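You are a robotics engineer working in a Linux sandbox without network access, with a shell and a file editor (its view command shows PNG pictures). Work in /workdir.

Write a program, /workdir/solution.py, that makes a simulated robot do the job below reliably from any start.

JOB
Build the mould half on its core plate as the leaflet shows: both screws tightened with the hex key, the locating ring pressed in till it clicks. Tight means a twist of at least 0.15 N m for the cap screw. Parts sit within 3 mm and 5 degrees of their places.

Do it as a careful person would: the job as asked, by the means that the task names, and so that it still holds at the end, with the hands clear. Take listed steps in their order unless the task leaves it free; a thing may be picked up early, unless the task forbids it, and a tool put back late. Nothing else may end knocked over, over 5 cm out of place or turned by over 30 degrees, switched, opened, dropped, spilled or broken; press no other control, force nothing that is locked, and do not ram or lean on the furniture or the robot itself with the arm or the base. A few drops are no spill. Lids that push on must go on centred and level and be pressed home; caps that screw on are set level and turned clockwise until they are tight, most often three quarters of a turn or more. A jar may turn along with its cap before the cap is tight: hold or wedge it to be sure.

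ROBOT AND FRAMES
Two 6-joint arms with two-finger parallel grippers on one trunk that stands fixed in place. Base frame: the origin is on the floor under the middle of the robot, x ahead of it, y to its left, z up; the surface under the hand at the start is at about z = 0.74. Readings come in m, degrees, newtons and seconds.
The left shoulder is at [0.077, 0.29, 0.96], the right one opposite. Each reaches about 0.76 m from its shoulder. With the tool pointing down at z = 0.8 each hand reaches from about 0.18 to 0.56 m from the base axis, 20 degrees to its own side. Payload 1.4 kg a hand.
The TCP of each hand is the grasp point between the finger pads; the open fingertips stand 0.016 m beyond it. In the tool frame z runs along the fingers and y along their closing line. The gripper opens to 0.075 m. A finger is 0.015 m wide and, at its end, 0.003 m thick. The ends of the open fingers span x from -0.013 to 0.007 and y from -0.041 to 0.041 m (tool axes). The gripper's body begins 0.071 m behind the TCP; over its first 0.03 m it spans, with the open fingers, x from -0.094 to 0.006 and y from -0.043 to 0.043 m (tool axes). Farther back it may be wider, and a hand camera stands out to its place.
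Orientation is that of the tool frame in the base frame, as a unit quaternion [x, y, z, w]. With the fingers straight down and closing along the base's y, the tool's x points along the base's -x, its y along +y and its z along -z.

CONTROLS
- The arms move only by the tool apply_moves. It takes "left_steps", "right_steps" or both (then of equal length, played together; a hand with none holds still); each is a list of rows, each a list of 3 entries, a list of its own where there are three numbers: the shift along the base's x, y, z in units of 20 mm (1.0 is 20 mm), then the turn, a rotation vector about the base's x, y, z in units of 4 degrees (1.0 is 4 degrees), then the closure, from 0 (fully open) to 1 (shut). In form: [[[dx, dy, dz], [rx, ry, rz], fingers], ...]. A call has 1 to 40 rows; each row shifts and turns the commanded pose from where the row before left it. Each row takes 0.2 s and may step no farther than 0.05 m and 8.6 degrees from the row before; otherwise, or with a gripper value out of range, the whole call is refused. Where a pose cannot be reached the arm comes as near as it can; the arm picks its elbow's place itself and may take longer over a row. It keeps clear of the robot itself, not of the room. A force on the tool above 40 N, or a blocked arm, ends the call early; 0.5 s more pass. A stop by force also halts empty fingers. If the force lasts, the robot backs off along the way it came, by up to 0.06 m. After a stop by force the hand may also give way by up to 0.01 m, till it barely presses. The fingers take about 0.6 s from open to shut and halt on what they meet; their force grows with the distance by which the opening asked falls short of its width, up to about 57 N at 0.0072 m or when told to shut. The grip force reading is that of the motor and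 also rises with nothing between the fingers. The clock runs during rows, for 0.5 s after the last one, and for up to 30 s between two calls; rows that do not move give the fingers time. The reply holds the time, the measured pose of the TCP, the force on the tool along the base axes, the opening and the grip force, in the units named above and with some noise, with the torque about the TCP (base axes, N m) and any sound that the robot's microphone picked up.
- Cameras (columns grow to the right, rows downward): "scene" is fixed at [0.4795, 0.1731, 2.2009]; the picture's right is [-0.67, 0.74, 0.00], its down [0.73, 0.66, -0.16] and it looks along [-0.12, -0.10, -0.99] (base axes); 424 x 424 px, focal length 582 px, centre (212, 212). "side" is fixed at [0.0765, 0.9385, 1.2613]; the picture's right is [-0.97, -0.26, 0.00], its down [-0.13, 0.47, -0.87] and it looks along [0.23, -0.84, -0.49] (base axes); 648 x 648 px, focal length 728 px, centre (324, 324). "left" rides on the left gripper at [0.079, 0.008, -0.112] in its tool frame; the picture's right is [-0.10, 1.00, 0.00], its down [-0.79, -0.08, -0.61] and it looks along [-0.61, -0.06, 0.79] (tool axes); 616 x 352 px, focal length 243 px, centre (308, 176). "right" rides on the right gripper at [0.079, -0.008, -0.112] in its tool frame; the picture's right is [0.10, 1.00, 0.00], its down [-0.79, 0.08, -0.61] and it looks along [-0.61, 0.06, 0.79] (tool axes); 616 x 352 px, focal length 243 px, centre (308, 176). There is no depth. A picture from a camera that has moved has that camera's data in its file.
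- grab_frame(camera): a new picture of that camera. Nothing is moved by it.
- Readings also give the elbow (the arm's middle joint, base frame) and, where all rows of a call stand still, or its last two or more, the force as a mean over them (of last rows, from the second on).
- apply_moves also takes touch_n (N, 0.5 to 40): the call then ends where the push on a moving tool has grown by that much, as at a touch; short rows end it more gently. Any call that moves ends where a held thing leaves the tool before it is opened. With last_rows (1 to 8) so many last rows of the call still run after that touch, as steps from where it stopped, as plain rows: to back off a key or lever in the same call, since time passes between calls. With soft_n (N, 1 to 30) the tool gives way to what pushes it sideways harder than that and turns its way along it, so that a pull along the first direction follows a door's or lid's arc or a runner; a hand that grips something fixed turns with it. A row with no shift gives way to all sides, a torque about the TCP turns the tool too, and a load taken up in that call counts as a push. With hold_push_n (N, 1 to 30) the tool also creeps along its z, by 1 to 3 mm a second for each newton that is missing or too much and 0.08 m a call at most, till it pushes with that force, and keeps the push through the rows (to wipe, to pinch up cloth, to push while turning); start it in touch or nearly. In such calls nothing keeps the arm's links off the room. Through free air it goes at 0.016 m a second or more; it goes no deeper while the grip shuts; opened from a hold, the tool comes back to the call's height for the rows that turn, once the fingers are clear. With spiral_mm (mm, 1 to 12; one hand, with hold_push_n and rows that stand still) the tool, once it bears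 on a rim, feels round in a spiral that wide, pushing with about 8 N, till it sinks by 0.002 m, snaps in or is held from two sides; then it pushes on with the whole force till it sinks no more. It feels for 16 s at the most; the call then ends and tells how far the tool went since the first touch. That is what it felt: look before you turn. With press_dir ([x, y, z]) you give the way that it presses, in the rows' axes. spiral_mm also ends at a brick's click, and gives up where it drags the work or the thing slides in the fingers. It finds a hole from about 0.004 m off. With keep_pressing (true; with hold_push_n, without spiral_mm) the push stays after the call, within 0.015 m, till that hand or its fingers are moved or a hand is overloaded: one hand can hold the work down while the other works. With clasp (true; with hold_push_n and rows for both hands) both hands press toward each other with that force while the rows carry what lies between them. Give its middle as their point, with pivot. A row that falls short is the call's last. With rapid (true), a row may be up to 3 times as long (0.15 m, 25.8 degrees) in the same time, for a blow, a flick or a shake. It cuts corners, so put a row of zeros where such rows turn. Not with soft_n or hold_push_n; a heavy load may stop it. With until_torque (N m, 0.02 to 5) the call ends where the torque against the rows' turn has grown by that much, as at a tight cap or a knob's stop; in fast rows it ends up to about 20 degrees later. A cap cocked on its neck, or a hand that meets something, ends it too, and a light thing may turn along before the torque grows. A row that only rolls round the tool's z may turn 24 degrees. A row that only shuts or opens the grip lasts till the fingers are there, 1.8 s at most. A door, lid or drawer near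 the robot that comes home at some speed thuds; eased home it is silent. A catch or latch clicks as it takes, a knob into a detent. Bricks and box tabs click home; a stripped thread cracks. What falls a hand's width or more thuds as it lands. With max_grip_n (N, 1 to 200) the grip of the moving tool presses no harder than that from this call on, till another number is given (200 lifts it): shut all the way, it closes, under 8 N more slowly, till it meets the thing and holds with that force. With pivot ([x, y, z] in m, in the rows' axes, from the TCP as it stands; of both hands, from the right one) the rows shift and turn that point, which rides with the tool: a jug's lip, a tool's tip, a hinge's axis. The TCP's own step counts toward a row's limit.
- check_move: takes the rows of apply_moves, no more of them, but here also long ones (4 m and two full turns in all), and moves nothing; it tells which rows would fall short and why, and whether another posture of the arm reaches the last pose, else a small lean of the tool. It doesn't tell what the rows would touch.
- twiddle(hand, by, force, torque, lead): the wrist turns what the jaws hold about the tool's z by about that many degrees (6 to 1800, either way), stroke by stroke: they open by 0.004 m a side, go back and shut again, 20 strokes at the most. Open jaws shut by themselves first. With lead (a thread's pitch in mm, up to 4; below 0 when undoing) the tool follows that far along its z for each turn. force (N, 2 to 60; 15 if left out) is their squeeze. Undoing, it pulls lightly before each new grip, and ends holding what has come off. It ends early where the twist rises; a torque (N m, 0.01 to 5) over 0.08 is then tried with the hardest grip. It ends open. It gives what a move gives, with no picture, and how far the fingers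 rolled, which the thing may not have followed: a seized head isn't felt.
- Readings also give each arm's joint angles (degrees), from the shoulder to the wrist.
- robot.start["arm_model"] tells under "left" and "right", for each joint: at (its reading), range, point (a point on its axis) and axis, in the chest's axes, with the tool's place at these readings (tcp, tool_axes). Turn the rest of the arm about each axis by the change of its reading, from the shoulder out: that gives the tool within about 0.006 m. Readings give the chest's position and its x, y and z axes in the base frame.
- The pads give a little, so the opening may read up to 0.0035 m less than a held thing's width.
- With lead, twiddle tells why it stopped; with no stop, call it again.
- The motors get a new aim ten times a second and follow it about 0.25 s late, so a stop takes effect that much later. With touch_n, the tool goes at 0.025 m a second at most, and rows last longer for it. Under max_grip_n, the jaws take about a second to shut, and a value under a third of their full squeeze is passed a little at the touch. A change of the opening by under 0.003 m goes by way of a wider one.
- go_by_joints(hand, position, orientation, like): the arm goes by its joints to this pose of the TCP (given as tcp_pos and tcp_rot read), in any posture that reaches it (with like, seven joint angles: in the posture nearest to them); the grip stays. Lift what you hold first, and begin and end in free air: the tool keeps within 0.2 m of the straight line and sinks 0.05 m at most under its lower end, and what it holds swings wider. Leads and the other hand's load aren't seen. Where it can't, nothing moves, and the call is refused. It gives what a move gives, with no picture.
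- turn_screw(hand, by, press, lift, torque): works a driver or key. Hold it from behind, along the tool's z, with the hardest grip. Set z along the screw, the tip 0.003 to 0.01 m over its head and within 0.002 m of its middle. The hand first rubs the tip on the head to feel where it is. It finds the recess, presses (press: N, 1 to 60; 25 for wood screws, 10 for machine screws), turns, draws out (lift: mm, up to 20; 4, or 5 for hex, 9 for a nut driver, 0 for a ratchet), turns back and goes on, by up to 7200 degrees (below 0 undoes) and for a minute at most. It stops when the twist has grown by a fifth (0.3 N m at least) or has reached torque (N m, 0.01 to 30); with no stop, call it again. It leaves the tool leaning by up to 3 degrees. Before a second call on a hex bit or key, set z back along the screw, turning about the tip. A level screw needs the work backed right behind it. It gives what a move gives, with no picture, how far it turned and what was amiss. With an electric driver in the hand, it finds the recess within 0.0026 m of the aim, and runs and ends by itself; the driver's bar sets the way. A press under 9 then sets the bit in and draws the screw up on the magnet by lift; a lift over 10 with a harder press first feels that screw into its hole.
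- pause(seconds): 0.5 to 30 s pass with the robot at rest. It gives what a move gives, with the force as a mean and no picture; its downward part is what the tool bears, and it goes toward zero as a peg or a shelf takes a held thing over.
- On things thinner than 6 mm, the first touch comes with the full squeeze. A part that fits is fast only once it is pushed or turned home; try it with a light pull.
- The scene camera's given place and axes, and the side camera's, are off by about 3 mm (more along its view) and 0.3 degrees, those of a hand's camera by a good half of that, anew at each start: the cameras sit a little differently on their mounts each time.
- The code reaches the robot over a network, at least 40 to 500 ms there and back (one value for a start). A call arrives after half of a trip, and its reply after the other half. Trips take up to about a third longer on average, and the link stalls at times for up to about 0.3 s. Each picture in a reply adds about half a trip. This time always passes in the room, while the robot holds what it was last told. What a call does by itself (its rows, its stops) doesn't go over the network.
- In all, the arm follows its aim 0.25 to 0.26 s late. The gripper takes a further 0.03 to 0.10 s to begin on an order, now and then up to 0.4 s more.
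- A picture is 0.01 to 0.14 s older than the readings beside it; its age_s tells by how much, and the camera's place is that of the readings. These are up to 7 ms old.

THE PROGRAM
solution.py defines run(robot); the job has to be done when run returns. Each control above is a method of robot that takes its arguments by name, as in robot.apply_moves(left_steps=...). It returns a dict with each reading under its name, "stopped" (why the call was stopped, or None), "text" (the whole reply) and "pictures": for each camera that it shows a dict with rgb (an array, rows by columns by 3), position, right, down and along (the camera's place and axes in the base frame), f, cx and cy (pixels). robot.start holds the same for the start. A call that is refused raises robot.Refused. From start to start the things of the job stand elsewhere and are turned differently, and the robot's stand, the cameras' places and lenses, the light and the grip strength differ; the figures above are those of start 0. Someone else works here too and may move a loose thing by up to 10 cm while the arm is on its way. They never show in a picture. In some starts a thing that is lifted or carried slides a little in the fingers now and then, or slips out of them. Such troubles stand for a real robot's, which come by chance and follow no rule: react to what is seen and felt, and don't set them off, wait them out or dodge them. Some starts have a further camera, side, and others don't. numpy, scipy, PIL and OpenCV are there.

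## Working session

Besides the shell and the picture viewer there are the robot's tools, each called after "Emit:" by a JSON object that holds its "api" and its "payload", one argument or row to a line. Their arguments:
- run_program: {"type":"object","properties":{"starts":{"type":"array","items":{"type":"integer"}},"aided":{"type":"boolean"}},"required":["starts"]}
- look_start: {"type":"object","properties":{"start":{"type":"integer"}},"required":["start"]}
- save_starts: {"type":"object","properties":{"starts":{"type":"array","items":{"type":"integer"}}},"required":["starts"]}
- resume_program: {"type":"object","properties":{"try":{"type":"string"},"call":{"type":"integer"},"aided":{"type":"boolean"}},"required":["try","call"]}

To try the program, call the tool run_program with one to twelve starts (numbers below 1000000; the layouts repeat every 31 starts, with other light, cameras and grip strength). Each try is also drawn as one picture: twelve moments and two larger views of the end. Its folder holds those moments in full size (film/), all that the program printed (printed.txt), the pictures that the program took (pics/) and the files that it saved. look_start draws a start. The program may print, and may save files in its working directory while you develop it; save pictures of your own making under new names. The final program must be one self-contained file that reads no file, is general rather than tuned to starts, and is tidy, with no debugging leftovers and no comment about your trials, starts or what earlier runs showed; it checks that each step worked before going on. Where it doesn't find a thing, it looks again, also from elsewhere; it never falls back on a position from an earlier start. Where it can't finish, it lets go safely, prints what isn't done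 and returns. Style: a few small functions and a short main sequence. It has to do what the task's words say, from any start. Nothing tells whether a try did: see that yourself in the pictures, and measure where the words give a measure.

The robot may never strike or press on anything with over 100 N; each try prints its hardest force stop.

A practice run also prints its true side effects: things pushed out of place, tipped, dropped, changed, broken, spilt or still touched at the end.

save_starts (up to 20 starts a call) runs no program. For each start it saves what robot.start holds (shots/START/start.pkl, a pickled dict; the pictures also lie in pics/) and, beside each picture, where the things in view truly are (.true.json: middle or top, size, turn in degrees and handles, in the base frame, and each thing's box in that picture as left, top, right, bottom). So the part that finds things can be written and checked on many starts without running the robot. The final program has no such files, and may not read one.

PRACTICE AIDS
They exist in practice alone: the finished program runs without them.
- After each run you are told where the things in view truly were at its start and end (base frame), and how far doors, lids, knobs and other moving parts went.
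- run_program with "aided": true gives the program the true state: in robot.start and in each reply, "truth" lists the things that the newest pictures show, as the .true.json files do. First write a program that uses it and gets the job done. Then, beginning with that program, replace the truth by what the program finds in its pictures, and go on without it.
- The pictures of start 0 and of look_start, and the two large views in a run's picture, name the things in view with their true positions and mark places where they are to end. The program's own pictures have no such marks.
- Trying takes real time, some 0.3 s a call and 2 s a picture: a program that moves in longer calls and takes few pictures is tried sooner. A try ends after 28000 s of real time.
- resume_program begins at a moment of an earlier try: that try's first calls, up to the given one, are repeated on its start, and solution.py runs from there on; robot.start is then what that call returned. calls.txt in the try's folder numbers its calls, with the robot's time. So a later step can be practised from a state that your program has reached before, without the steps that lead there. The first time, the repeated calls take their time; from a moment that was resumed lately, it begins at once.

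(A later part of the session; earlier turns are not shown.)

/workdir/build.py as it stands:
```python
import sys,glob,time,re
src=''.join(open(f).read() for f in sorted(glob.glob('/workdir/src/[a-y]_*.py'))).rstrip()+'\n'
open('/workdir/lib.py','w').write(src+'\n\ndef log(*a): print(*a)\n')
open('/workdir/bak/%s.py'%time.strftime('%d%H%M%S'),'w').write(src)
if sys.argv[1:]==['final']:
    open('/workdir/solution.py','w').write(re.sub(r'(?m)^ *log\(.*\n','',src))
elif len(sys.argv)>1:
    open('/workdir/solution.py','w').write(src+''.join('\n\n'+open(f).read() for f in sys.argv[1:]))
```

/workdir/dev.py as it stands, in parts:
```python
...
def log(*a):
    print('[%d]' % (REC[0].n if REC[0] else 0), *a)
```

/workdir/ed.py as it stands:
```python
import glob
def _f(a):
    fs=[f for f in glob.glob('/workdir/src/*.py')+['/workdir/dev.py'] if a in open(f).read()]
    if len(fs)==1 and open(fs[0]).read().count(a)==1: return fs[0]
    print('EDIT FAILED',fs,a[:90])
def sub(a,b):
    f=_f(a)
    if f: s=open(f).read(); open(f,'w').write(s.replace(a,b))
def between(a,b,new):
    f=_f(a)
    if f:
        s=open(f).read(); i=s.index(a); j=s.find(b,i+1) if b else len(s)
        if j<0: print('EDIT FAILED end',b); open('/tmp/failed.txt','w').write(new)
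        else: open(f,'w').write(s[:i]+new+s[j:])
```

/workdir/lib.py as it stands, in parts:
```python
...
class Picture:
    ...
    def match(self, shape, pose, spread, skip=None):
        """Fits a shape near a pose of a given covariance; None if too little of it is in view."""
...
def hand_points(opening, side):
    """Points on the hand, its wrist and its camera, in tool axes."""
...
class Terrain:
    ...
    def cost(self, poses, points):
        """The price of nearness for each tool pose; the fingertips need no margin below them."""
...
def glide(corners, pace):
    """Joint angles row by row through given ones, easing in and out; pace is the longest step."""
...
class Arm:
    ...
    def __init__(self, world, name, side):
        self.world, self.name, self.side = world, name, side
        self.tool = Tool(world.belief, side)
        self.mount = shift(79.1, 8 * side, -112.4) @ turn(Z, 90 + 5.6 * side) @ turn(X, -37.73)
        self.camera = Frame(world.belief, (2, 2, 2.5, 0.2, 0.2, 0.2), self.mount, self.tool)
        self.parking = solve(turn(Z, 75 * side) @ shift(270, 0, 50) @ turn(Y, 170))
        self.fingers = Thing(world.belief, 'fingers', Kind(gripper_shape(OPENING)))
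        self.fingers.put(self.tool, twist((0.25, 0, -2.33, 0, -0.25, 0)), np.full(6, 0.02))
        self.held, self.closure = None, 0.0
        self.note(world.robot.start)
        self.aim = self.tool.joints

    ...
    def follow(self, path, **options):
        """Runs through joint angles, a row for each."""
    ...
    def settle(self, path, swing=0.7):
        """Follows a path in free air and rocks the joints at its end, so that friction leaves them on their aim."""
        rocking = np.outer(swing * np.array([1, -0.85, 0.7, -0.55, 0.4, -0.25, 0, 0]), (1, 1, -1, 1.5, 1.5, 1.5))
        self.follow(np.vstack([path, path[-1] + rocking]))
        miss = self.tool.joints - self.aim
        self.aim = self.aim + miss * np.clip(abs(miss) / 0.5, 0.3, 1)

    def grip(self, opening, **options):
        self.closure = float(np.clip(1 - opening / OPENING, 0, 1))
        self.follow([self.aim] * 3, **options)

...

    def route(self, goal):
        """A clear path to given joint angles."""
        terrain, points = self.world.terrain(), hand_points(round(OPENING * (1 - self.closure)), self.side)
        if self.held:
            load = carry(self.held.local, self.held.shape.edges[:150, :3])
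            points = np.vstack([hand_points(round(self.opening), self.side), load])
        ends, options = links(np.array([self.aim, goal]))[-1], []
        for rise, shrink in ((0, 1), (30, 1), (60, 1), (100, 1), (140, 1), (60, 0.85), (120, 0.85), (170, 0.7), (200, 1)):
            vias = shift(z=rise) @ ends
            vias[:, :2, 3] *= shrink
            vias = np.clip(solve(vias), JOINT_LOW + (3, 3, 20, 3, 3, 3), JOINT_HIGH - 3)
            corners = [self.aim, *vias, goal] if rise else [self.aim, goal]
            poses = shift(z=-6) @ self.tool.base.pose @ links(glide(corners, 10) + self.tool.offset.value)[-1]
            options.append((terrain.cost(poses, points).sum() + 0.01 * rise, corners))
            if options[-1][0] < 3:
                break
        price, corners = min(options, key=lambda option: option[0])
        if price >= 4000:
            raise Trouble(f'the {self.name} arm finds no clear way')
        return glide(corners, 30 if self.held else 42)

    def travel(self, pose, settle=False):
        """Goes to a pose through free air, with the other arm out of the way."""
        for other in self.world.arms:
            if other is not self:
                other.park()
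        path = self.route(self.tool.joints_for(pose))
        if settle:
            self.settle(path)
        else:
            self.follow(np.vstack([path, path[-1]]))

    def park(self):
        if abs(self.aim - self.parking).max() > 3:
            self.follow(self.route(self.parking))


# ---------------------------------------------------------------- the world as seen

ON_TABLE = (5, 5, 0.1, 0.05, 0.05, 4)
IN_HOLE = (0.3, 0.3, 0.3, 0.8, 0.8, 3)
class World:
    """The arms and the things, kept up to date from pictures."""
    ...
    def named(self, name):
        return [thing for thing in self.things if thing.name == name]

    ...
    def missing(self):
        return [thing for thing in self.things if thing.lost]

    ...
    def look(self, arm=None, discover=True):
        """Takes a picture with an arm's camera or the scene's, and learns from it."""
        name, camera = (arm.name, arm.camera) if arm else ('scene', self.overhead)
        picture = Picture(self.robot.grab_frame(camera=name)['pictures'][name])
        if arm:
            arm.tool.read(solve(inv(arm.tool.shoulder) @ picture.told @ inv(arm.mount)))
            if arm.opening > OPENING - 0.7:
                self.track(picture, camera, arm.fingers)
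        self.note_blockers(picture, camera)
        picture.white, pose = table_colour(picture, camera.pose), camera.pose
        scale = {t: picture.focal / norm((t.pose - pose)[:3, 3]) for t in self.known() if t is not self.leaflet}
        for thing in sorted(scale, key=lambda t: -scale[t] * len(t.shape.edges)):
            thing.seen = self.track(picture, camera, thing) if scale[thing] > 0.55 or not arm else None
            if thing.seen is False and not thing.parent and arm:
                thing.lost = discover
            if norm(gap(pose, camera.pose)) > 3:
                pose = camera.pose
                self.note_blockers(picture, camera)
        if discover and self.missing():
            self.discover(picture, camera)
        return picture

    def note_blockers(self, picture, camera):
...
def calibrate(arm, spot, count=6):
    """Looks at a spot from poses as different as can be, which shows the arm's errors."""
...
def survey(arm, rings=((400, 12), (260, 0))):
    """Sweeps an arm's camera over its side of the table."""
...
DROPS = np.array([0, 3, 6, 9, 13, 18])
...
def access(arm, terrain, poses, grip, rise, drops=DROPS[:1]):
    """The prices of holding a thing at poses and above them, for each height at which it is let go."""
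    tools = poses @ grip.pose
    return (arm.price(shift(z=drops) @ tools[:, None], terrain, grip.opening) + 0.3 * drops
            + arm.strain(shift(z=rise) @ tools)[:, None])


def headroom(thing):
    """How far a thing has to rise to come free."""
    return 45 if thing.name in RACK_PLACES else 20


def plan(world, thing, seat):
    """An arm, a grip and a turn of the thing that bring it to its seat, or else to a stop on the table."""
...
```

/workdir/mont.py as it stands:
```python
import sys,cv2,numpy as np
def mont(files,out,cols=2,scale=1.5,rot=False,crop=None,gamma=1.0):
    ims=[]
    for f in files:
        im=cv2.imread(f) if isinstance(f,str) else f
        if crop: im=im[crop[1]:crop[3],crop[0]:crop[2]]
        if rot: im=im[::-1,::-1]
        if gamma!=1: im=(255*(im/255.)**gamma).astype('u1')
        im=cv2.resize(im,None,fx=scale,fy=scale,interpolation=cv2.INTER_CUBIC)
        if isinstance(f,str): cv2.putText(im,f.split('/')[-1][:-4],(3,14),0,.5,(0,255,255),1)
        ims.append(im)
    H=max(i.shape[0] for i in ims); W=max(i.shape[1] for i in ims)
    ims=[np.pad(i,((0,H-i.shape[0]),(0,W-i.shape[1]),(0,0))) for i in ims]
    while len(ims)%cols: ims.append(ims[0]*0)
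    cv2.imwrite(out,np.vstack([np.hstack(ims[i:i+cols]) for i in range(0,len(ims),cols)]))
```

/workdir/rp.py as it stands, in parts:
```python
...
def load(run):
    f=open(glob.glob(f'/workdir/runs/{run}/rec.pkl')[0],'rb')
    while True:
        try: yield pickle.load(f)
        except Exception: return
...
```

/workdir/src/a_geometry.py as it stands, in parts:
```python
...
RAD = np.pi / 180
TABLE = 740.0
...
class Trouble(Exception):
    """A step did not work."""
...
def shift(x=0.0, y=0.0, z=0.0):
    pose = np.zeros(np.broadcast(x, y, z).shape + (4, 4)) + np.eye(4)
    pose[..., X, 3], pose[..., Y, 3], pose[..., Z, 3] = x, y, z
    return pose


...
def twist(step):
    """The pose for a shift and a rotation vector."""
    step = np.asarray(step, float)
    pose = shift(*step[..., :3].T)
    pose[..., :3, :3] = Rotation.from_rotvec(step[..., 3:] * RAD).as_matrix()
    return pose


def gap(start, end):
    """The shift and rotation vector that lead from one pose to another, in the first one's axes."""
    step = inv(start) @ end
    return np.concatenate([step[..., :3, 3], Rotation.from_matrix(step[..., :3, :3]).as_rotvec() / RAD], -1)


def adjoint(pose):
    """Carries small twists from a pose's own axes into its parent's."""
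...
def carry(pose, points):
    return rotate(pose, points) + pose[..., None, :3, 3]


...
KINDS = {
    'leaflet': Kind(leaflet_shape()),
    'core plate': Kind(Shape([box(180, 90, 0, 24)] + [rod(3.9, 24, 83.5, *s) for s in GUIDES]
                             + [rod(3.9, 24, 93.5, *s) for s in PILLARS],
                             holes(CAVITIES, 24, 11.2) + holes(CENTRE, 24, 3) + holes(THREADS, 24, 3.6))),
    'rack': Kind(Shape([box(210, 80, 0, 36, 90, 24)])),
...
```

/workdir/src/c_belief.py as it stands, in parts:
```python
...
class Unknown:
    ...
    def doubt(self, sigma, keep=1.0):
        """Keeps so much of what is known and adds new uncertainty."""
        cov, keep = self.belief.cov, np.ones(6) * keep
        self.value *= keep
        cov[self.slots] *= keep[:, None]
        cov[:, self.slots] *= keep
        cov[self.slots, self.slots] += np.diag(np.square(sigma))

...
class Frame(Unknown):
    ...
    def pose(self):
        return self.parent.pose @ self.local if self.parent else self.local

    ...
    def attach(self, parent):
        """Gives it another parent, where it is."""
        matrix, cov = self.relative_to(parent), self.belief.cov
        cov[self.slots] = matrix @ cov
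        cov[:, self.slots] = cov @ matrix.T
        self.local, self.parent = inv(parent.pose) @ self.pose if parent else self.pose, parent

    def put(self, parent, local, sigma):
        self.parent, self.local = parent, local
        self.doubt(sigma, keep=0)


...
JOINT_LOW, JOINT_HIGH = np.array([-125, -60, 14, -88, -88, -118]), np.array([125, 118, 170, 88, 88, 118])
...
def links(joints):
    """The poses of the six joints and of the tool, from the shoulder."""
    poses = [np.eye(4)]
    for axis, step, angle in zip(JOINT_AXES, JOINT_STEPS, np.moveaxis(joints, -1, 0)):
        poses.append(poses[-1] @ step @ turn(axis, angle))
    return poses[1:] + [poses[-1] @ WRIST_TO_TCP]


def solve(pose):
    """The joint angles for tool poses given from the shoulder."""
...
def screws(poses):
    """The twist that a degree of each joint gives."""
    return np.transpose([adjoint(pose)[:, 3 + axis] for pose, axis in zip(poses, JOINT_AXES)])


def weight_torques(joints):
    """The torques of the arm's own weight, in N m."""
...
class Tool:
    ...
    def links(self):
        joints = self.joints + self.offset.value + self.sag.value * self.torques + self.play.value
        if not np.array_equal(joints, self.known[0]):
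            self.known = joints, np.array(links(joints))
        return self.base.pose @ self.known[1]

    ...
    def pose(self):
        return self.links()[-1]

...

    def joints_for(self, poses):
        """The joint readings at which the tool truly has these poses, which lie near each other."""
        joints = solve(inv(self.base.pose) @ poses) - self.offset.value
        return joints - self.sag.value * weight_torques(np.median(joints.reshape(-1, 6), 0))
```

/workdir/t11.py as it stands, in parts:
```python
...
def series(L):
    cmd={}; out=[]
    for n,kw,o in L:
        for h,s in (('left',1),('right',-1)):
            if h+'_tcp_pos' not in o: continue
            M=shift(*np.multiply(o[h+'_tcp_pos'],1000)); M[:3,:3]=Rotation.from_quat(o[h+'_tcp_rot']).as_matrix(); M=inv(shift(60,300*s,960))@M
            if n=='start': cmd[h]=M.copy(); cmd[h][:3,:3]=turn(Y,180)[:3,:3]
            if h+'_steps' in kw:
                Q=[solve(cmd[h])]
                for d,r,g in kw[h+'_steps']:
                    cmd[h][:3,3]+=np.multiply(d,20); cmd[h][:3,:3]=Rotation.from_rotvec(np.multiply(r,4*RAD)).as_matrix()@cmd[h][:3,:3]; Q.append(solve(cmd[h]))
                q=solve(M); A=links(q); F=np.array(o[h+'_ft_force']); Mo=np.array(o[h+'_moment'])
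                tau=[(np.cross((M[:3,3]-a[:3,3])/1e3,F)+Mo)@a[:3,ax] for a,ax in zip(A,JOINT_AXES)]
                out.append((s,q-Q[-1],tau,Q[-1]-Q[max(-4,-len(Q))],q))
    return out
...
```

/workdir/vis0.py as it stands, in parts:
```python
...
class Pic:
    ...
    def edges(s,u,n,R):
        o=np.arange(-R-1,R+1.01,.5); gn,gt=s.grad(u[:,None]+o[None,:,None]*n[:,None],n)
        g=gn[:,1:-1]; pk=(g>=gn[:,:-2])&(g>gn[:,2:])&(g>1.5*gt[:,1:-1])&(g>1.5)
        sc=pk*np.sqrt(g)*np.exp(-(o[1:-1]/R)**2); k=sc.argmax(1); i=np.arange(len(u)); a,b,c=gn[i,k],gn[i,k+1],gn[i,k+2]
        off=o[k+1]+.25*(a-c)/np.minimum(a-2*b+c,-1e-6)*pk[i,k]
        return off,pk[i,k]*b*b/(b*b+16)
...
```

```bash
cd /workdir && python - <<'EOF'
from ed import *
sub("""    def put(self, parent, local, sigma):
""",'''    def rebase(self, axes):
        """Gives it other axes, where it is."""
        matrix, cov = adjoint(inv(axes)), self.belief.cov
        cov[self.slots] = matrix @ cov[self.slots]
        cov[:, self.slots] = cov[:, self.slots] @ matrix.T
        self.local = self.local @ axes

    def loosen(self, sigma, about):
        """Allows that it has shifted along and turned about some axes of its own."""
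        self.rebase(about)
        self.doubt(sigma)
        self.rebase(inv(about))

    def put(self, parent, local, sigma):
''')
between("    def joints_for(self, poses):",None,'''    def errors(self, joints):
        return self.offset.value + self.sag.value * weight_torques(joints) + self.play.value

    def pose_at(self, joints):
        return self.base.pose @ links(joints + self.errors(joints))[-1]

    def joints_for(self, poses):
        """The joint readings at which the tool truly has these poses, which lie near each other."""
        joints = solve(inv(self.base.pose) @ poses)
        return joints - self.errors(np.median(joints.reshape(-1, 6), 0) - self.offset.value)

''')
sub("self.held, self.closure = None, 0.0","self.held, self.hold, self.closure = None, None, 0.0")
between("    def route(self, goal):","    def park(self)",'''    def route(self, goal):
        """A clear path to given joint angles, high over the table unless it is short."""
        terrain, points = self.world.terrain(), hand_points(round(self.opening), self.side)
        if self.held:
            points = np.vstack([points, carry(self.held.local, self.held.shape.edges[:150, :3])])
        ends = np.array([self.tool.pose_at(self.aim), self.tool.pose_at(goal)])
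        clearance = carry(ends, points)[..., Z].min(1) - TABLE
        ways, options = [[self.aim, goal]] if norm((ends[1] - ends[0])[:2, 3]) < 30 else [], []
        for level, shrink in ((115, 1), (140, 1), (180, 1), (140, 0.85), (200, 0.85), (260, 0.7), (300, 1)):
            vias = inv(self.tool.base.pose) @ shift(z=np.maximum(level - clearance, 0) * [[0.3], [0.6], [1]]) @ ends
            vias[2, :, :2, 3] *= shrink
            vias = np.clip(solve(vias) - self.tool.errors(goal), JOINT_LOW + (2, 2, 8, 1, 2, 2), JOINT_HIGH - 1)
            ways.append([self.aim, *vias[:, 0], *vias[::-1, 1], goal])
        for corners in ways:
            poses = shift(z=-6) @ self.tool.base.pose @ links(glide(corners, 10) + self.tool.errors(goal))[-1]
            away = norm((poses[:, None] - ends)[..., :3, 3], axis=2).min(1) > 8
            options.append((terrain.cost(poses[away], points).sum() + 2 * len(options), corners))
            if options[-1][0] < 8:
                break
        price, corners = min(options, key=lambda option: option[0])
        log('  route', len(options), price) if price > 500 else None
        if price >= 4000:
            raise Trouble(f'the {self.name} arm finds no clear way')
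        return glide(corners, 30 if self.held else 42)

    def travel(self, pose, settle=False):
        """Goes to a pose through free air, with the other arm out of the way."""
        for other in self.world.arms:
            if other is not self:
                other.park()
        path = self.route(self.tool.joints_for(pose))
        if settle:
            self.settle(path)
        else:
            self.follow(np.vstack([path, path[-1]]))

    def straight(self, pose, pace):
        """The path along a straight line to a pose."""
        steps = np.outer((0.75, 0.5, 0.25, 0), gap(pose, self.tool.pose_at(self.aim)))
        return glide([self.aim] + [self.tool.joints_for(via) for via in pose @ twist(steps)], pace)

    def rise(self, height, pace=8):
        self.follow(self.straight(shift(z=height) @ self.tool.pose_at(self.aim), pace))

    def lower(self, pose):
        """Goes straight down to a pose and makes up for the joints' lag."""
        self.follow(self.straight(pose, 4))
        for _ in range(3):
            if (self.tool.pose - pose)[Z, 3] > 0.8:
                self.follow([self.aim + self.tool.joints_for(pose) - self.tool.joints])

''')
sub("""        self.note_blockers(picture, camera)
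        picture.white, pose""","""            if arm.held:
                arm.held.loosen((0.1, 0.03, 0.15, 0.1, 0.3, 0.1), arm.hold.pinch)
        self.note_blockers(picture, camera)
        picture.white, pose""")
EOF
cat > src/i_handle.py <<'EOF'

# ---------------------------------------------------------------- taking and setting down

def confirm(arm, thing):
    """Looks whether a thing is still where it was."""
    before = thing.pose
    if not thing.parent:
        thing.doubt((0.7, 0.7, 0, 0, 0, 0.7))
    arm.world.look(arm)
    log('  confirm', thing.seen, thing.match and np.array(thing.match[2:]), gap(before, thing.pose))
    if not thing.known or norm(gap(before, thing.pose)) > 12:
        raise Trouble(f'the {thing.name} is not where it was')


def take(arm, thing, grip, turned):
    """Grips a thing and lifts it free."""
    thing.rebase(turned)
    above = thing.shape.size[Z] - grip.pinch[Z, 3] + 14
    arm.grip(grip.opening)
    arm.travel(shift(z=above + 35) @ thing.pose @ grip.pose, settle=True)
    confirm(arm, thing)
    arm.settle(arm.straight(shift(z=above) @ thing.pose @ grip.pose, 12))
    confirm(arm, thing)
    arm.lower(thing.pose @ grip.pose)
    log('  at grip', gap(thing.pose @ grip.pinch, arm.tool.pose @ inv(grip.pose) @ grip.pinch))
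    arm.grip(0)
    log('  width %.1f' % arm.opening, gap(thing.pose @ grip.pinch, arm.tool.pose @ inv(grip.pose) @ grip.pinch))
    if not -4.5 < arm.opening - grip.width < 2:
        arm.grip(grip.opening)
        arm.rise(above)
        raise Trouble(f'the fingers missed the {thing.name}')
    squared = np.array([0, 1, 0, 1, 0, 1])
    thing.attach(arm.tool)
    thing.rebase(grip.pinch)
    thing.local = thing.local @ twist(gap(thing.local, inv(grip.pose) @ grip.pinch) * squared)
    thing.doubt((0.5, 0.4, 0.3, 0.8, 1.5, 0.6), keep=1 - squared)
    thing.rebase(inv(grip.pinch))
    arm.held, arm.hold = thing, grip
    arm.rise(headroom(thing) + 15)
    check_hold(arm)


def check_hold(arm):
    """Looks how the held thing sits in the fingers."""
    thing, before = arm.held, arm.held.local
    if arm.opening < arm.hold.width - 5:
        arm.held, thing.lost = None, True
        raise Trouble(f'the {thing.name} slipped out of the fingers')
    arm.world.look(arm, discover=False)
    log('  hold', thing.seen, thing.match and np.array(thing.match[2:]), gap(before, thing.local))


def pressing(arm, point, force):
    """The change of the joints' aims that presses a point of the tool down with so many newtons."""
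    twists = adjoint(shift(*-point)) @ screws(arm.tool.links())
    return -force * twists[Z] / RAD / 1000 / arm.STIFFNESS


def line_up(arm, target, height, tolerance):
    """Brings the held thing to a height over its target, as exactly as the camera shows."""
    thing = arm.held
    for attempt in range(6):
        arm.settle(arm.straight(target() @ shift(z=height) @ inv(thing.local), 10))
        check_hold(arm)
        miss = gap(target(), thing.pose)
        log('  line', miss, arm.world.core.match and np.array(arm.world.core.match[2:]))
        if norm(miss[:2]) + abs(miss[5]) * RAD * thing.shape.size[X] / 3 < tolerance * (1 + attempt / 4):
            return


def wiggle(arm, target, radius, force):
    """Presses the held thing down and moves it round in growing circles."""
    thing = arm.held
    foot = target() @ shift(z=gap(target(), thing.pose)[Z] - 1)
    phase = np.arange(24) * 0.9
    size = radius * np.minimum(np.linspace(0.2, 1.15, 24), np.linspace(8, 0, 24))
    swings = np.c_[np.cos(phase), np.sin(phase), 0 * phase, 0.2 * np.cos(0.6 * phase), 0.2 * np.sin(0.6 * phase),
                   0.4 * np.sin(1.45 * phase)]
    path = arm.tool.joints_for(foot @ twist(swings * size[:, None]) @ inv(thing.local))
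    arm.follow(path + pressing(arm, foot[:3, 3], force))


def sink(arm, target, floor):
    """Lowers the held thing to a height over its target, working it in where it catches."""
    thing, stuck = arm.held, 0
    while stuck < 4:
        height = gap(target(), thing.pose)[Z]
        if height < floor + 1.2:
            return True
        gate = max([g for g in thing.kind.gates if g < height + 1] + [floor])
        aim = max(gate - 7, floor - 4, height - 25)
        arm.follow(arm.straight(target() @ shift(z=aim) @ inv(thing.local), 2.5))
        log('  sink to %.0f' % aim, gap(target(), thing.pose), arm.reply[arm.name + '_ft_force'])
        if gap(target(), thing.pose)[Z] > aim + 5.2:
            wiggle(arm, target, 2.5 + 1.5 * stuck, 1.5 + 0.3 * stuck)
            log('  wiggled', gap(target(), thing.pose), arm.reply[arm.name + '_ft_force'])
        stuck = stuck + 1 if gap(target(), thing.pose)[Z] > min(height, gate) - 1.5 else 0
        if stuck:
            check_hold(arm)
    return False


def let_go(arm, parent, local, sigma):
    thing = arm.held
    arm.grip(arm.hold.opening)
    arm.held = None
    thing.put(parent, local, sigma)
    arm.rise(thing.shape.size[Z] - arm.hold.pinch[Z, 3] + 35)
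    arm.world.look(arm)
    log('  left', thing.seen, thing.match and np.array(thing.match[2:]), gap(local, thing.local))


def best_turn(arm, pose, rise, drops):
    """The turn of the held thing, and the height for letting go, that suit the arm best at a pose."""
    thing = arm.held
    prices = access(arm, arm.world.terrain(), pose @ thing.symmetries, arm.hold, rise, drops)
    turned, drop = np.unravel_index(prices.argmin(), prices.shape)
    return thing.symmetries[turned], drops[drop]


def set_down(arm, stop):
    """Stands the held thing on the table."""
    thing, stop = arm.held, stop @ best_turn(arm, stop, 20, DROPS[:1])[0]
    arm.travel(shift(z=40) @ stop @ inv(thing.local), settle=True)
    line_up(arm, lambda: stop, 9, 3)
    arm.lower(shift(z=-1) @ stop @ inv(thing.local))
    let_go(arm, None, stop, ON_TABLE)


def fit(arm, base, seat):
    """Puts the held thing into its seat on another one."""
    thing, top = arm.held, max(arm.held.kind.gates)
    turned, drop = best_turn(arm, base.pose @ seat, top + 15, DROPS)
    log('  drop', drop)

    def target():
        return base.pose @ seat @ turned
    arm.travel(target() @ shift(z=top + 30) @ inv(thing.local), settle=True)
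    check_hold(arm)
    for _ in range(3):
        line_up(arm, target, top + 7, 0.5)
        if sink(arm, target, drop):
            break
        arm.rise(top + 12 - gap(target(), thing.pose)[Z], 4)
    else:
        raise Trouble(f'the {thing.name} does not go in')
    let_go(arm, base, seat @ turned, (0.3, 0.3, 2, 0.5, 0.5, 0.3))

EOF
cat > x_a.py <<'EOF'
ORDER=['core insert','support plate','return spring','pin retainer','sprue puller','ejector pin','ejector plate','spacer block','clamp plate','cap screw','locating ring']
@devrun
def run(robot):
    w=World(robot)
    w.look()
    for a in w.arms: a.park()
    w.look()
    for a in w.arms:
        calibrate(a,w.core.pose[:3,3]+(0,0,20))
        survey(a)
    log('missing',[t.name for t in w.missing()])
    for name in ORDER[:4]:
        for t,seat in zip(w.named(name),KINDS[name].seats):
            while t.parent is not w.core:
                arm,g,sym,stop=plan(w,t,w.core.pose@seat)
                take(arm,t,g,sym)
                if stop is None: fit(arm,w.core,seat)
                else: set_down(arm,stop)
EOF
python build.py dev.py x_a.py; python -c "import solution"
```

```text
(no output)
```

Emit:
{"api": "run_program", "payload": {
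  "starts": [4,13],
  "aided": true
}}

```text
start 4: the program ran to its end; ended at 275 s after 121 calls; force stops 0; side effects: mh insert1 is still touched; picture: runs/008_start4/film.png
truly, at the start (base frame, m): core plate middle [0.414, 0.01, 0.787], turned -110.0 degrees; support plate middle [0.262, 0.319, 0.745], turned 95.0 degrees; pin retainer middle [0.385, 0.289, 0.746], turned 57.0 degrees; ejector plate middle [0.541, 0.335, 0.744], turned 164.0 degrees; clamp plate middle [0.258, 0.057, 0.746], turned -80.0 degrees; core insert middle [0.311, -0.127, 0.751], turned -83.0 degrees; ejector pin middle [0.482, -0.166, 0.78], turned -90.0 degrees; core insert middle [0.331, -0.212, 0.751], turned 108.0 degrees; ejector pin middle [0.482, -0.211, 0.78], turned -90.0 degrees; core insert middle [0.393, -0.31, 0.751], turned -105.0 degrees; ejector pin middle [0.482, -0.256, 0.78], turned -90.0 degrees; core insert middle [0.411, -0.362, 0.751], turned 135.0 degrees; ejector pin middle [0.482, -0.301, 0.78], turned -90.0 degrees; sprue puller middle [0.482, -0.346, 0.774], turned -90.0 degrees; return spring middle [0.27, 0.413, 0.753], turned 30.0 degrees; spacer block middle [0.552, 0.141, 0.771], turned -120.0 degrees
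truly, at the end (base frame, m): core plate middle [0.414, 0.01, 0.787], turned -110.0 degrees; support plate middle [0.262, 0.319, 0.745], turned 95.0 degrees; pin retainer middle [0.385, 0.289, 0.746], turned 57.0 degrees; ejector plate middle [0.541, 0.335, 0.744], turned 164.0 degrees; clamp plate middle [0.258, 0.057, 0.746], turned -80.0 degrees; core insert middle [0.311, -0.127, 0.751], turned -83.0 degrees; ejector pin middle [0.482, -0.166, 0.78], turned -90.0 degrees; core insert middle [0.403, 0.03, 0.771], turned -121.0 degrees; ejector pin middle [0.482, -0.211, 0.78], turned -90.0 degrees; core insert middle [0.393, -0.31, 0.751], turned -105.0 degrees; ejector pin middle [0.482, -0.256, 0.78], turned -90.0 degrees; core insert middle [0.411, -0.362, 0.751], turned 135.0 degrees; ejector pin middle [0.482, -0.301, 0.78], turned -90.0 degrees; sprue puller middle [0.482, -0.346, 0.774], turned -90.0 degrees; return spring middle [0.27, 0.413, 0.753], turned 30.0 degrees; spacer block middle [0.552, 0.141, 0.771], turned -120.0 degrees

start 13: the program ran to its end; ended at 328 s after 141 calls; force stops 0; side effects: mh insert3 is still touched; picture: runs/008_start13/film.png
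truly, at the start (base frame, m): core plate middle [0.392, -0.026, 0.787], turned 0.0 degrees; support plate middle [0.435, 0.118, 0.745], turned -134.0 degrees; pin retainer middle [0.357, 0.49, 0.746], turned -54.0 degrees; ejector plate middle [0.434, 0.262, 0.744], turned -40.0 degrees; clamp plate middle [0.243, 0.023, 0.746], turned -80.0 degrees; core insert middle [0.554, 0.075, 0.751], turned -46.0 degrees; ejector pin middle [0.478, -0.123, 0.78], turned -90.0 degrees; core insert middle [0.373, -0.203, 0.751], turned 30.0 degrees; ejector pin middle [0.479, -0.168, 0.78], turned -90.0 degrees; core insert middle [0.252, -0.168, 0.751], turned -4.0 degrees; ejector pin middle [0.479, -0.213, 0.78], turned -90.0 degrees; core insert middle [0.381, -0.326, 0.751], turned -151.0 degrees; ejector pin middle [0.479, -0.258, 0.78], turned -90.0 degrees; sprue puller middle [0.48, -0.303, 0.774], turned -90.0 degrees; return spring middle [0.497, 0.401, 0.753], turned 55.0 degrees; spacer block middle [0.323, 0.343, 0.771], turned -92.0 degrees
truly, at the end (base frame, m): core plate middle [0.392, -0.026, 0.787], turned 0.0 degrees; support plate middle [0.435, 0.118, 0.745], turned -134.0 degrees; pin retainer middle [0.357, 0.49, 0.746], turned -54.0 degrees; ejector plate middle [0.434, 0.262, 0.744], turned -40.0 degrees; clamp plate middle [0.243, 0.023, 0.746], turned -80.0 degrees; core insert middle [0.554, 0.075, 0.751], turned -46.0 degrees; ejector pin middle [0.478, -0.123, 0.78], turned -90.0 degrees; core insert middle [0.373, -0.203, 0.751], turned 30.0 degrees; ejector pin middle [0.479, -0.168, 0.78], turned -90.0 degrees; core insert middle [0.252, -0.168, 0.751], turned -4.0 degrees; ejector pin middle [0.479, -0.213, 0.78], turned -90.0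 degrees; core insert middle [0.404, -0.015, 0.776], turned -2.0 degrees; ejector pin middle [0.479, -0.258, 0.78], turned -90.0 degrees; sprue puller middle [0.48, -0.303, 0.774], turned -90.0 degrees; return spring middle [0.497, 0.401, 0.753], turned 55.0 degrees; spacer block middle [0.323, 0.343, 0.771], turned -92.0 degrees
```

```bash
cd /workdir && cat runs/008_start4/out.txt; head -40 runs/008_start13/out.txt
```

```text
[29] missing []
[29] plan core insert right tilt -12 x 0 w 22 price 5.2 take 0.2 set 2.5 
[32]   confirm True [0.86 1.   1.64] [-0.16  0.15 -0.01  0.   -0.   -0.44]
[34]   confirm True [0.89 1.   1.66] [-0.06 -0.01 -0.    0.   -0.   -0.38]
[36]   at grip [ 0.44  0.7   0.18 -0.06 -0.11 -0.14]
[37]   width 20.6 [-0.3   0.71 -0.52 -0.15  0.02  0.  ]
[39]   hold True [0.78 0.71 0.43] [ 0.01 -0.03  0.    0.06 -0.31 -0.  ]
[39]   drop 6
[41]   hold True [0.76 0.71 0.76] [ 0.05 -0.    0.1   0.17 -0.15  0.  ]
[43]   hold True [0.68 0.7  0.22] [-0.01  0.    0.04  0.04 -0.08 -0.  ]
[43]   line [-0.65  1.   31.11 -0.12 -0.15 -0.15] [0.79 0.95 3.26]
[45]   hold True [0.68 0.7  0.13] [-0.01  0.01  0.04  0.04 -0.04  0.  ]
[45]   line [-0.12  1.79 29.96  0.12 -0.11 -0.1 ] [0.8  0.94 1.38]
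[47]   hold True [0.71 0.7  0.2 ] [ 0.03 -0.01  0.05  0.   -0.09 -0.  ]
[47]   line [ 0.38  2.06 30.73  0.1  -0.13  0.06] [0.8  0.95 1.63]
[49]   hold True [0.67 0.7  0.36] [-0.03 -0.01  0.09  0.    0.02  0.  ]
[49]   line [-0.62  1.6  29.88 -0.03  0.02  0.1 ] [0.78 0.94 0.97]
[51]   hold True [0.68 0.69 0.18] [-0.04  0.    0.06  0.01  0.03  0.  ]
[51]   line [-1.21  1.67 31.53  0.15 -0.01  0.1 ] [0.8  0.94 0.74]
[53]   hold True [0.71 0.69 0.12] [-0.   -0.    0.04 -0.   -0.02 -0.  ]
[53]   line [-0.92  1.75 29.14 -0.09  0.04  0.1 ] [0.78 0.94 2.15]
[54]   sink to 16 [-1.27 -2.28 21.71 -0.63  0.14  0.13] [0.0, -0.3, -0.1]
[55]   wiggled [ 1.7   0.75 18.06  0.26 -0.73  0.03] [-1.2, -1.2, -0.8]
[56]   sink to 8 [-0.34 -1.27 14.42 -0.46 -0.49 -0.12] [0.1, 0.9, -0.2]
[57]   wiggled [ 0.16 -1.06 11.16 -0.1  -0.47 -0.06] [0.2, 0.9, -1.0]
[58]   sink to 2 [-0.15 -1.8   9.14 -0.43 -0.23 -0.02] [-0.7, -0.5, 2.3]
[59]   wiggled [ 0.29 -1.24  8.97  0.04 -0.18  0.03] [0.0, -0.1, 0.4]
[60]   hold True [0.65 0.56 0.66] [-0.06  0.01  0.11  0.01  0.03  0.  ]
[61]   sink to 2 [-0.9  -1.73  9.3  -0.04  0.18  0.04] [0.3, -0.4, 0.2]
[62]   wiggled [ 0.35 -1.53  9.22 -0.12 -0.33 -0.06] [1.3, 2.0, 2.6]
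[63]   hold True [0.66 0.56 0.79] [-0.07  0.01  0.13  0.01  0.05  0.  ]
[64]   sink to 2 [-0.24 -1.59  9.31 -0.21  0.04  0.02] [-0.5, -0.4, 1.0]
[65]   wiggled [-0.25 -0.82  9.07  0.16 -0.32  0.13] [-0.6, -1.4, 1.9]
[66]   hold True [0.7  0.56 0.65] [-0.11  0.    0.11  0.02  0.14  0.  ]
[67]   sink to 2 [-1.41 -1.6   9.42 -0.18  0.09 -0.13] [-1.4, -1.6, 1.5]
[68]   wiggled [ 0.49 -1.02  9.35 -0.01 -0.71 -0.01] [0.3, -0.6, 1.1]
[69]   hold True [0.79 0.56 0.31] [ 0.01 -0.02  0.05 -0.01 -0.03 -0.  ]
[72]   hold True [0.73 0.69 0.42] [ 0.09  0.01  0.09  0.03 -0.16 -0.  ]
[72]   line [ 0.02  1.67 29.73  0.42 -0.18  0.04] [0.8  0.94 3.64]
[74]   hold True [0.76 0.69 0.31] [ 0.   -0.01  0.1  -0.   -0.03 -0.  ]
[74]   line [-0.11  1.61 30.05 -0.09  0.03  0.01] [0.78 0.94 1.37]
[76]   hold True [0.72 0.69 0.26] [ 0.01  0.02  0.09  0.05 -0.06  0.  ]
[76]   line [ 0.05  1.31 32.44 -0.04 -0.06 -0.11] [0.78 0.95 1.36]
[78]   hold True [0.7  0.69 0.32] [-0.01  0.01  0.09  0.04 -0.01  0.  ]
[78]   line [-0.37  0.66 30.11 -0.13 -0.08 -0.08] [0.78 0.95 2.  ]
[79]   sink to 16 [ 0.18 -0.33 19.76 -0.22  0.05 -0.01] [-0.8, -1.0, 0.6]
[80]   sink to 8 [ 0.28 -1.03 13.39 -0.23  0.05 -0.02] [-0.4, -0.7, 0.4]
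[81]   sink to 2 [-0.13 -1.43  9.8  -0.38  0.13 -0.  ] [0.7, 1.7, 2.3]
[82]   wiggled [-0.18 -0.99  9.84 -0.34  0.01  0.13] [0.1, 0.4, 1.5]
[83]   hold True [0.62 0.56 0.43] [-0.07  0.01  0.07  0.01  0.02 -0.  ]
[84]   sink to 2 [-0.71 -1.64  9.95 -0.5   0.16  0.03] [0.1, -0.7, 2.1]
[85]   wiggled [ 0.44 -1.12  9.67 -0.23 -0.25  0.13] [-0.6, -1.9, 1.2]
[86]   hold True [0.66 0.56 0.36] [-0.09  0.01  0.07  0.02  0.1   0.  ]
[87]   sink to 2 [-1.1  -1.66  9.76 -0.53  0.35  0.05] [-1.0, -1.4, 1.6]
[88]   wiggled [ 0.77 -1.31 10.18 -0.57 -0.28 -0.13] [-0.3, -0.3, 1.6]
[89]   hold True [0.62 0.56 0.21] [-0.08  0.01  0.06  0.02  0.12  0.  ]
[90]   sink to 2 [ 0.27 -1.69 10.39 -0.36  0.29 -0.13] [0.8, 3.4, 1.2]
[91]   wiggled [ 0.43 -0.88  9.96 -0.1  -0.47 -0.09] [-1.5, -2.0, 1.1]
[92]   hold True [0.69 0.56 0.25] [-0.1   0.01  0.07  0.01  0.16  0.  ]
[95]   hold True [0.72 0.69 0.42] [ 0.14 -0.01  0.04 -0.02 -0.26 -0.  ]
[95]   line [ 1.13  2.48 28.86  0.42 -0.32 -0.07] [0.8  0.95 5.84]
[97]   hold True [0.7  0.69 0.15] [ 0.04 -0.    0.05  0.02 -0.07  0.  ]
[97]   line [-0.66  0.77 30.08  0.02 -0.06 -0.09] [0.79 0.94 0.94]
[99]   hold True [0.69 0.69 0.15] [-0.01 -0.    0.06  0.01  0.01  0.  ]
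[99]   line [-0.64  1.23 30.65 -0.17 -0.02 -0.07] [0.79 0.94 2.95]
[101]   hold True [0.69 0.69 0.13] [-0.   -0.01  0.05 -0.01 -0.02 -0.  ]
[101]   line [-1.55  1.75 31.65 -0.15  0.02 -0.15] [0.79 0.94 1.08]
[103]   hold True [0.72 0.69 0.02] [-0.02 -0.    0.    0.01  0.    0.  ]
[103]   line [-0.33  1.73 31.13 -0.05  0.02  0.14] [0.79 0.94 1.68]
[105]   hold True [0.69 0.69 0.08] [ 0.02 -0.01  0.02  0.01 -0.04 -0.  ]
[105]   line [-1.17  0.74 31.39 -0.06 -0.02 -0.24] [0.79 0.95 0.5 ]
[106]   sink to 16 [-0.66 -1.74 21.11 -0.5  -0.03 -0.3 ] [-0.7, -0.4, 0.6]
[107]   sink to 8 [-0.6  -1.65 14.95 -0.39  0.01 -0.21] [-0.3, -1.0, 1.0]
[108]   wiggled [ 0.86 -1.19 10.71 -0.11 -0.38  0.01] [0.7, 0.3, -1.1]
[109]   sink to 2 [ 0.13 -1.88 10.   -0.4  -0.24  0.04] [0.3, -0.4, 1.6]
[110]   wiggled [-0.22 -1.01 10.14 -0.2  -0.16  0.01] [0.3, -0.4, 1.7]
[111]   hold True [0.65 0.56 0.29] [-0.08  0.01 -0.01  0.01  0.08  0.  ]
[112]   sink to 2 [-1.21 -1.46 10.58 -0.29  0.26 -0.04] [-0.4, 2.0, 1.3]
[113]   wiggled [ 0.21 -1.24 10.1  -0.08 -0.28  0.19] [0.9, -0.2, 1.7]
[114]   hold True [0.65 0.56 0.23] [-0.07  0.01  0.05  0.02  0.1   0.  ]
[115]   sink to 2 [-1.39 -1.86 10.66 -0.42  0.34 -0.36] [1.0, 1.7, 0.7]
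[116]   wiggled [ 0.95 -1.23 10.16 -0.17 -0.21  0.23] [1.4, 1.2, 1.4]
[117]   hold True [0.68 0.56 0.35] [-0.1   0.01  0.08  0.02  0.16  0.  ]
[118]   sink to 2 [-1.35 -1.67 10.64 -0.36  0.12  0.02] [-1.3, -2.6, 2.1]
[119]   wiggled [ 0.1  -1.12 10.44 -0.02 -0.13  0.14] [-0.6, -1.6, 1.2]
[120]   hold True [0.71 0.56 0.31] [-0.08 -0.01  0.09  0.    0.14 -0.  ]
Traceback (most recent call last):
  File "solution.py", line 1258, in run
    try: main(r)
         ~~~~^^^
  File "solution.py", line 1284, in run
    if stop is None: fit(arm,w.core,seat)
                     ~~~^^^^^^^^^^^^^^^^^
  File "solution.py", line 1235, in fit
    raise Trouble(f'the {thing.name} does not go in')
<run_path>.Trouble: the core insert does not go in
END calls 121 real 332 cpu 5
[45] missing []
[45] plan core insert right tilt 0 x 0 w 22 price 2.7 take 0.1 set 2.5 
[48]   confirm True [0.86 1.   0.59] [ 0.3  -0.84  0.    0.   -0.   -0.09]
[50]   confirm True [0.88 1.   0.13] [-0.07  0.05  0.    0.   -0.   -0.01]
[52]   at grip [-0.16  0.2  -0.47 -0.02 -0.25  0.1 ]
[53]   width 20.5 [-0.66  0.06 -1.18 -0.05 -0.03 -0.02]
[55]   hold True [0.71 0.69 2.68] [-0.32  0.04 -0.2   0.33 -0.66 -0.  ]
[55]   drop 6
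[57]   hold True [0.71 0.69 0.72] [-0.07  0.01 -0.12  0.09  0.2  -0.  ]
[59]   hold True [0.67 0.67 0.23] [-0.06  0.02 -0.03  0.09  0.15  0.  ]
[59]   line [-1.19  1.8  30.14  0.19  0.26 -0.06] [0.82 0.73 1.39]
[61]   hold True [0.7  0.69 0.16] [-0.02  0.04 -0.02  0.12  0.07 -0.  ]
[61]   line [-0.39  2.79 29.03  0.39  0.11  0.09] [0.83 0.72 1.42]
[63]   hold True [0.74 0.68 0.13] [ 0.03  0.03 -0.02  0.09 -0.03  0.  ]
[63]   line [-1.69  2.49 28.28  0.34  0.18  0.04] [0.81 0.72 0.9 ]
[65]   hold True [0.7  0.67 0.13] [-0.    0.01 -0.04  0.05  0.05  0.  ]
[65]   line [-0.41  1.94 29.62  0.36  0.03  0.26] [0.81 0.72 1.44]
[67]   hold True [0.73 0.6  0.12] [ 0.01  0.01 -0.05  0.05  0.03 -0.  ]
[67]   line [-1.7   0.38 30.44  0.01  0.19 -0.  ] [0.82 0.73 0.95]
[69]   hold True [0.73 0.69 0.11] [ 0.02  0.03 -0.01  0.08 -0.05  0.  ]
[69]   line [-1.54  2.56 28.92  0.25 -0.02  0.05] [0.8  0.71 1.52]
[70]   sink to 16 [-0.86 -1.59 21.07 -0.38  0.01 -0.03] [-2.2, -1.9, 1.2]
[71]   sink to 8 [-0.33 -1.54 14.17 -0.39  0.01 -0.03] [1.0, -0.6, 2.1]
[72]   wiggled [ 0.56 -0.41 10.44 -0.07 -0.48  0.19] [0.0, -1.4, 0.0]
[73]   sink to 2 [ 1.05 -1.43  7.54 -0.27 -0.31 -0.16] [1.1, 0.2, 1.6]
[74]   wiggled [ 1.8  -0.62  7.05 -0.16 -0.26  0.25] [-3.5, -3.2, 0.9]
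[75]   hold True [0.54 0.44 0.04] [-0.02  0.    0.01 -0.    0.01 -0.  ]
[76]   sink to 2 [ 0.26 -1.38  7.4  -0.33 -0.2   0.01] [-1.6, -1.4, 0.6]
[77]   wiggled [ 0.58 -0.99  7.37 -0.12 -0.72  0.12] [0.4, 0.4, 2.1]
[78]   hold True [0.52 0.43 0.46] [-0.07  0.    0.02 -0.   -0.03 -0.  ]
[79]   sink to 2 [ 0.89 -1.53  7.88 -0.24 -0.41  0.1 ] [2.8, 3.3, 0.2]
[80]   wiggled [ 0.85 -1.15  7.48 -0.2  -0.52 -0.  ] [1.9, 1.9, 2.0]
[81]   hold True [0.5  0.43 0.13] [-0.01  0.    0.04 -0.02  0.04  0.  ]
[82]   sink to 2 [ 1.42 -1.58  7.94 -0.33 -0.15  0.11] [3.2, 4.6, 2.5]
[83]   wiggled [ 1.22 -1.2   7.2  -0.01 -0.64  0.  ] [-0.1, -0.1, 2.5]
[84]   hold True [0.58 0.42 0.33] [-0.06 -0.01  0.04  0.   -0.02  0.  ]
[87]   hold True [0.71 0.66 0.25] [ 0.07  0.   -0.    0.03 -0.02  0.  ]
[87]   line [-0.42  1.68 29.43  0.36 -0.01  0.03] [0.83 0.73 1.59]
[89]   hold True [0.68 0.69 0.07] [ 0.04  0.   -0.03  0.02 -0.04  0.  ]
[89]   line [-1.47  1.78 31.7  -0.02  0.02  0.03] [0.82 0.72 1.07]
```

```bash
cd /workdir && cat t11.py; cat > t14.py <<'EOF'
from rp import *
def series(run,side):
    L=load(run); s=next(L)[2]; sh=shift(60,300*(1 if side=='left' else -1),960)
    def P(o):
        p=shift(*np.multiply(o[side+'_tcp_pos'],1000)); p[:3,:3]=Rotation.from_quat(o[side+'_tcp_rot']).as_matrix(); return p
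    C=P(s)
    for i,(n,kw,o) in enumerate(L,1):
        if side+'_steps' in kw:
            for a,b,c in kw[side+'_steps']:
                C=C.copy(); C[:3,3]+=np.multiply(a,20); C[:3,:3]=Rotation.from_rotvec(np.multiply(b,4*RAD)).as_matrix()@C[:3,:3]
            yield i,kw,o,C,P(o),solve(inv(sh)@C),solve(inv(sh)@P(o))
if __name__=='__main__':
  for i,kw,o,C,R,qc,qr in series(sys.argv[1],sys.argv[2]):
    if int(sys.argv[3])<=i<=int(sys.argv[4]): print(i,len(kw[sys.argv[2]+'_steps']),C[:3,3],R[:3,3],qr-qc)
  print(o['text'][:600])
EOF
python t14.py 008_start4 right 38 82
```

```text
from rp import *
def series(L):
    cmd={}; out=[]
    for n,kw,o in L:
        for h,s in (('left',1),('right',-1)):
            if h+'_tcp_pos' not in o: continue
            M=shift(*np.multiply(o[h+'_tcp_pos'],1000)); M[:3,:3]=Rotation.from_quat(o[h+'_tcp_rot']).as_matrix(); M=inv(shift(60,300*s,960))@M
            if n=='start': cmd[h]=M.copy(); cmd[h][:3,:3]=turn(Y,180)[:3,:3]
            if h+'_steps' in kw:
                Q=[solve(cmd[h])]
                for d,r,g in kw[h+'_steps']:
                    cmd[h][:3,3]+=np.multiply(d,20); cmd[h][:3,:3]=Rotation.from_rotvec(np.multiply(r,4*RAD)).as_matrix()@cmd[h][:3,:3]; Q.append(solve(cmd[h]))
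                q=solve(M); A=links(q); F=np.array(o[h+'_ft_force']); Mo=np.array(o[h+'_moment'])
                tau=[(np.cross((M[:3,3]-a[:3,3])/1e3,F)+Mo)@a[:3,ax] for a,ax in zip(A,JOINT_AXES)]
                out.append((s,q-Q[-1],tau,Q[-1]-Q[max(-4,-len(Q))],q))
    return out
if __name__=='__main__':
  E=[];T=[];D=[]
  for r in sorted(glob.glob('runs/007*')):
    o=series(load(r[5:]))
    for s in BOTH:
        a=[x for x in o if x[0]==s]
        if len(a)>5: e=np.array([x[1] for x in a]); E+=list(e-e.mean(0)); t=np.array([x[2] for x in a]); T+=list(t-t.mean(0)); D+=[x[3] for x in a]
  E,T,D=map(np.array,(E,T,D))
  for j in range(6): print(j,'std e %.2f tau %.2f corr %.2f k %.1f'%(E[:,j].std(),T[:,j].std(),np.corrcoef(E[:,j],T[:,j])[0,1],np.polyfit(E[:,j]*RAD,T[:,j],1)[0]),'lag %.2f +- %.2f'%((E[:,j]*np.sign(D[:,j])).mean(),(E[:,j]*np.sign(D[:,j])).std()))
  o=series([x[:3] for x in pickle.load(open('runs/006_start4/log.pkl','rb'))])
  for x in o[-11:-2]: print(x[1],np.array(x[2]))
38 6 [ 333.02 -212.56  806.34] [ 332.2 -213.4  801.7] [-0.12  0.77  0.13 -0.48 -0.07 -0.17]
40 32 [403.72  43.63 831.19] [402.1  41.9 827.1] [-0.07  0.33  0.22  0.1  -0.33 -0.03]
42 12 [405.66  43.29 810.69] [404.5  43.1 808.7] [-0.    0.09  0.19 -0.11 -0.33  0.05]
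44 10 [404.9   43.73 810.63] [404.   42.7 807.6] [-0.06  0.3   0.07  0.   -0.23  0.12]
46 10 [405.02  43.6  810.76] [403.5  42.6 808.3] [-0.04  0.22  0.03  0.22 -0.38  0.04]
48 10 [405.48  43.71 810.7 ] [403.6  43.  807.3] [ 0.06  0.17  0.41 -0.22 -0.23 -0.02]
50 10 [405.75  43.9  811.46] [404.9  41.9 808.7] [-0.17  0.15  0.24  0.11 -0.36 -0.29]
52 10 [405.41  44.08 811.27] [404.1  42.8 806.7] [-0.02  0.24  0.57 -0.43 -0.18 -0.31]
54 8 [405.12  44.02 797.72] [406.1  43.9 799.6] [-0.15 -0.48  0.42 -0.34 -0.15 -0.44]
55 24 [401.9   42.68 796.44] [402.5  43.2 795.8] [-0.13 -0.    0.06 -0.25 -0.32 -0.33]
56 5 [404.89  44.03 790.14] [404.9  43.5 792.2] [-0.28 -0.55  0.28  0.08 -0.77 -0.31]
57 24 [401.65  42.67 789.12] [404.4  43.8 788.9] [-0.21  0.1  -0.14 -0.53 -0.06 -0.31]
58 5 [404.72  44.09 783.6 ] [404.8  44.2 786.9] [-0.16 -0.52  0.03  0.34 -0.51 -0.3 ]
59 24 [401.49  42.68 783.8 ] [404.2  44.2 786.7] [-0.08 -0.   -0.6   0.18  0.25 -0.28]
61 3 [404.36  44.42 783.43] [405.   44.3 786.9] [-0.1  -0.12 -0.66  1.   -0.09 -0.3 ]
62 24 [400.54  42.73 782.62] [404.1  44.6 786.8] [-0.15 -0.2  -0.53  0.01  0.24 -0.25]
64 4 [404.18  44.54 783.32] [404.3  44.5 786.8] [-0.09 -0.34 -0.29  0.69 -0.24 -0.25]
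65 24 [399.77  42.5  781.34] [404.2  43.8 786.5] [-0.23 -0.22 -0.68  0.26  0.39 -0.51]
67 4 [404.52  44.17 783.1 ] [405.5  43.6 786.7] [-0.19 -0.25 -0.47  0.82 -0.18 -0.23]
68 24 [399.38  41.94 780.11] [404.   44.  786.6] [-0.27 -0.47 -0.63  0.15  0.12 -0.43]
70 8 [399.53  41.67 805.24] [402.3  42.2 798.2] [-0.18  1.06 -0.24 -0.92  0.2  -0.35]
71 11 [404.06  44.6  811.07] [403.9  43.1 806.5] [-0.17  0.64 -0.23  0.21 -0.27 -0.25]
73 10 [404.39  44.05 811.68] [403.9  42.8 806.8] [-0.09  0.54  0.08 -0.12 -0.16 -0.26]
75 10 [404.5   44.08 812.31] [404.   43.  809.3] [-0.11  0.47 -0.27  0.32 -0.26 -0.03]
77 10 [404.67  44.06 811.59] [404.5  43.2 807. ] [-0.14  0.54 -0.04 -0.14 -0.29 -0.06]
79 8 [404.31  43.63 797.48] [403.9  43.3 797. ] [-0.05  0.07 -0.09  0.21 -0.22 -0.07]
80 5 [404.08  43.77 789.92] [404.1  44.  790.6] [-0.05  0.11 -0.46  0.52 -0.21 -0.05]
81 5 [403.97  43.84 783.38] [404.5  44.1 787. ] [-0.08 -0.26 -0.44  0.7  -0.14 -0.1 ]
82 24 [400.7   42.44 784.21] [404.3  43.7 787. ] [-0.13 -0.17 -0.18 -0.4   0.45 -0.29]
time: 274.4
left_tcp_pos: [0.1286, 0.5602, 1.0109]
left_tcp_rot: [-0.607, 0.79, 0.051, 0.068]
left_ft_force: [0.3, -0.2, 0.1]
left_moment: [0.04, -0.02, -0.01]
left_gripper_width: 0.0749
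left_finger_force: 0.1
left_joint angles: [-75.3, 0.3, 0.0, 96.4, 73.5, 89.9, -0.3]
left_elbow: [0.0649, 0.3203, 1.2206]
right_tcp_pos: [0.4022, 0.0423, 0.7978]
right_tcp_rot: [0.961, -0.251, 0.112, 0.037]
right_ft_force: [-0.6, -1.3, -2.7]
right_moment: [0.04, -0.09, -0.01]
right_gripper_width: 0.0206
right_finger_force: 59.8
right_joint angles: [54.7, 54.4, 0.0, 70.3, 54.7, 103.5, -96.1]
right_elbow: [0.1949
```

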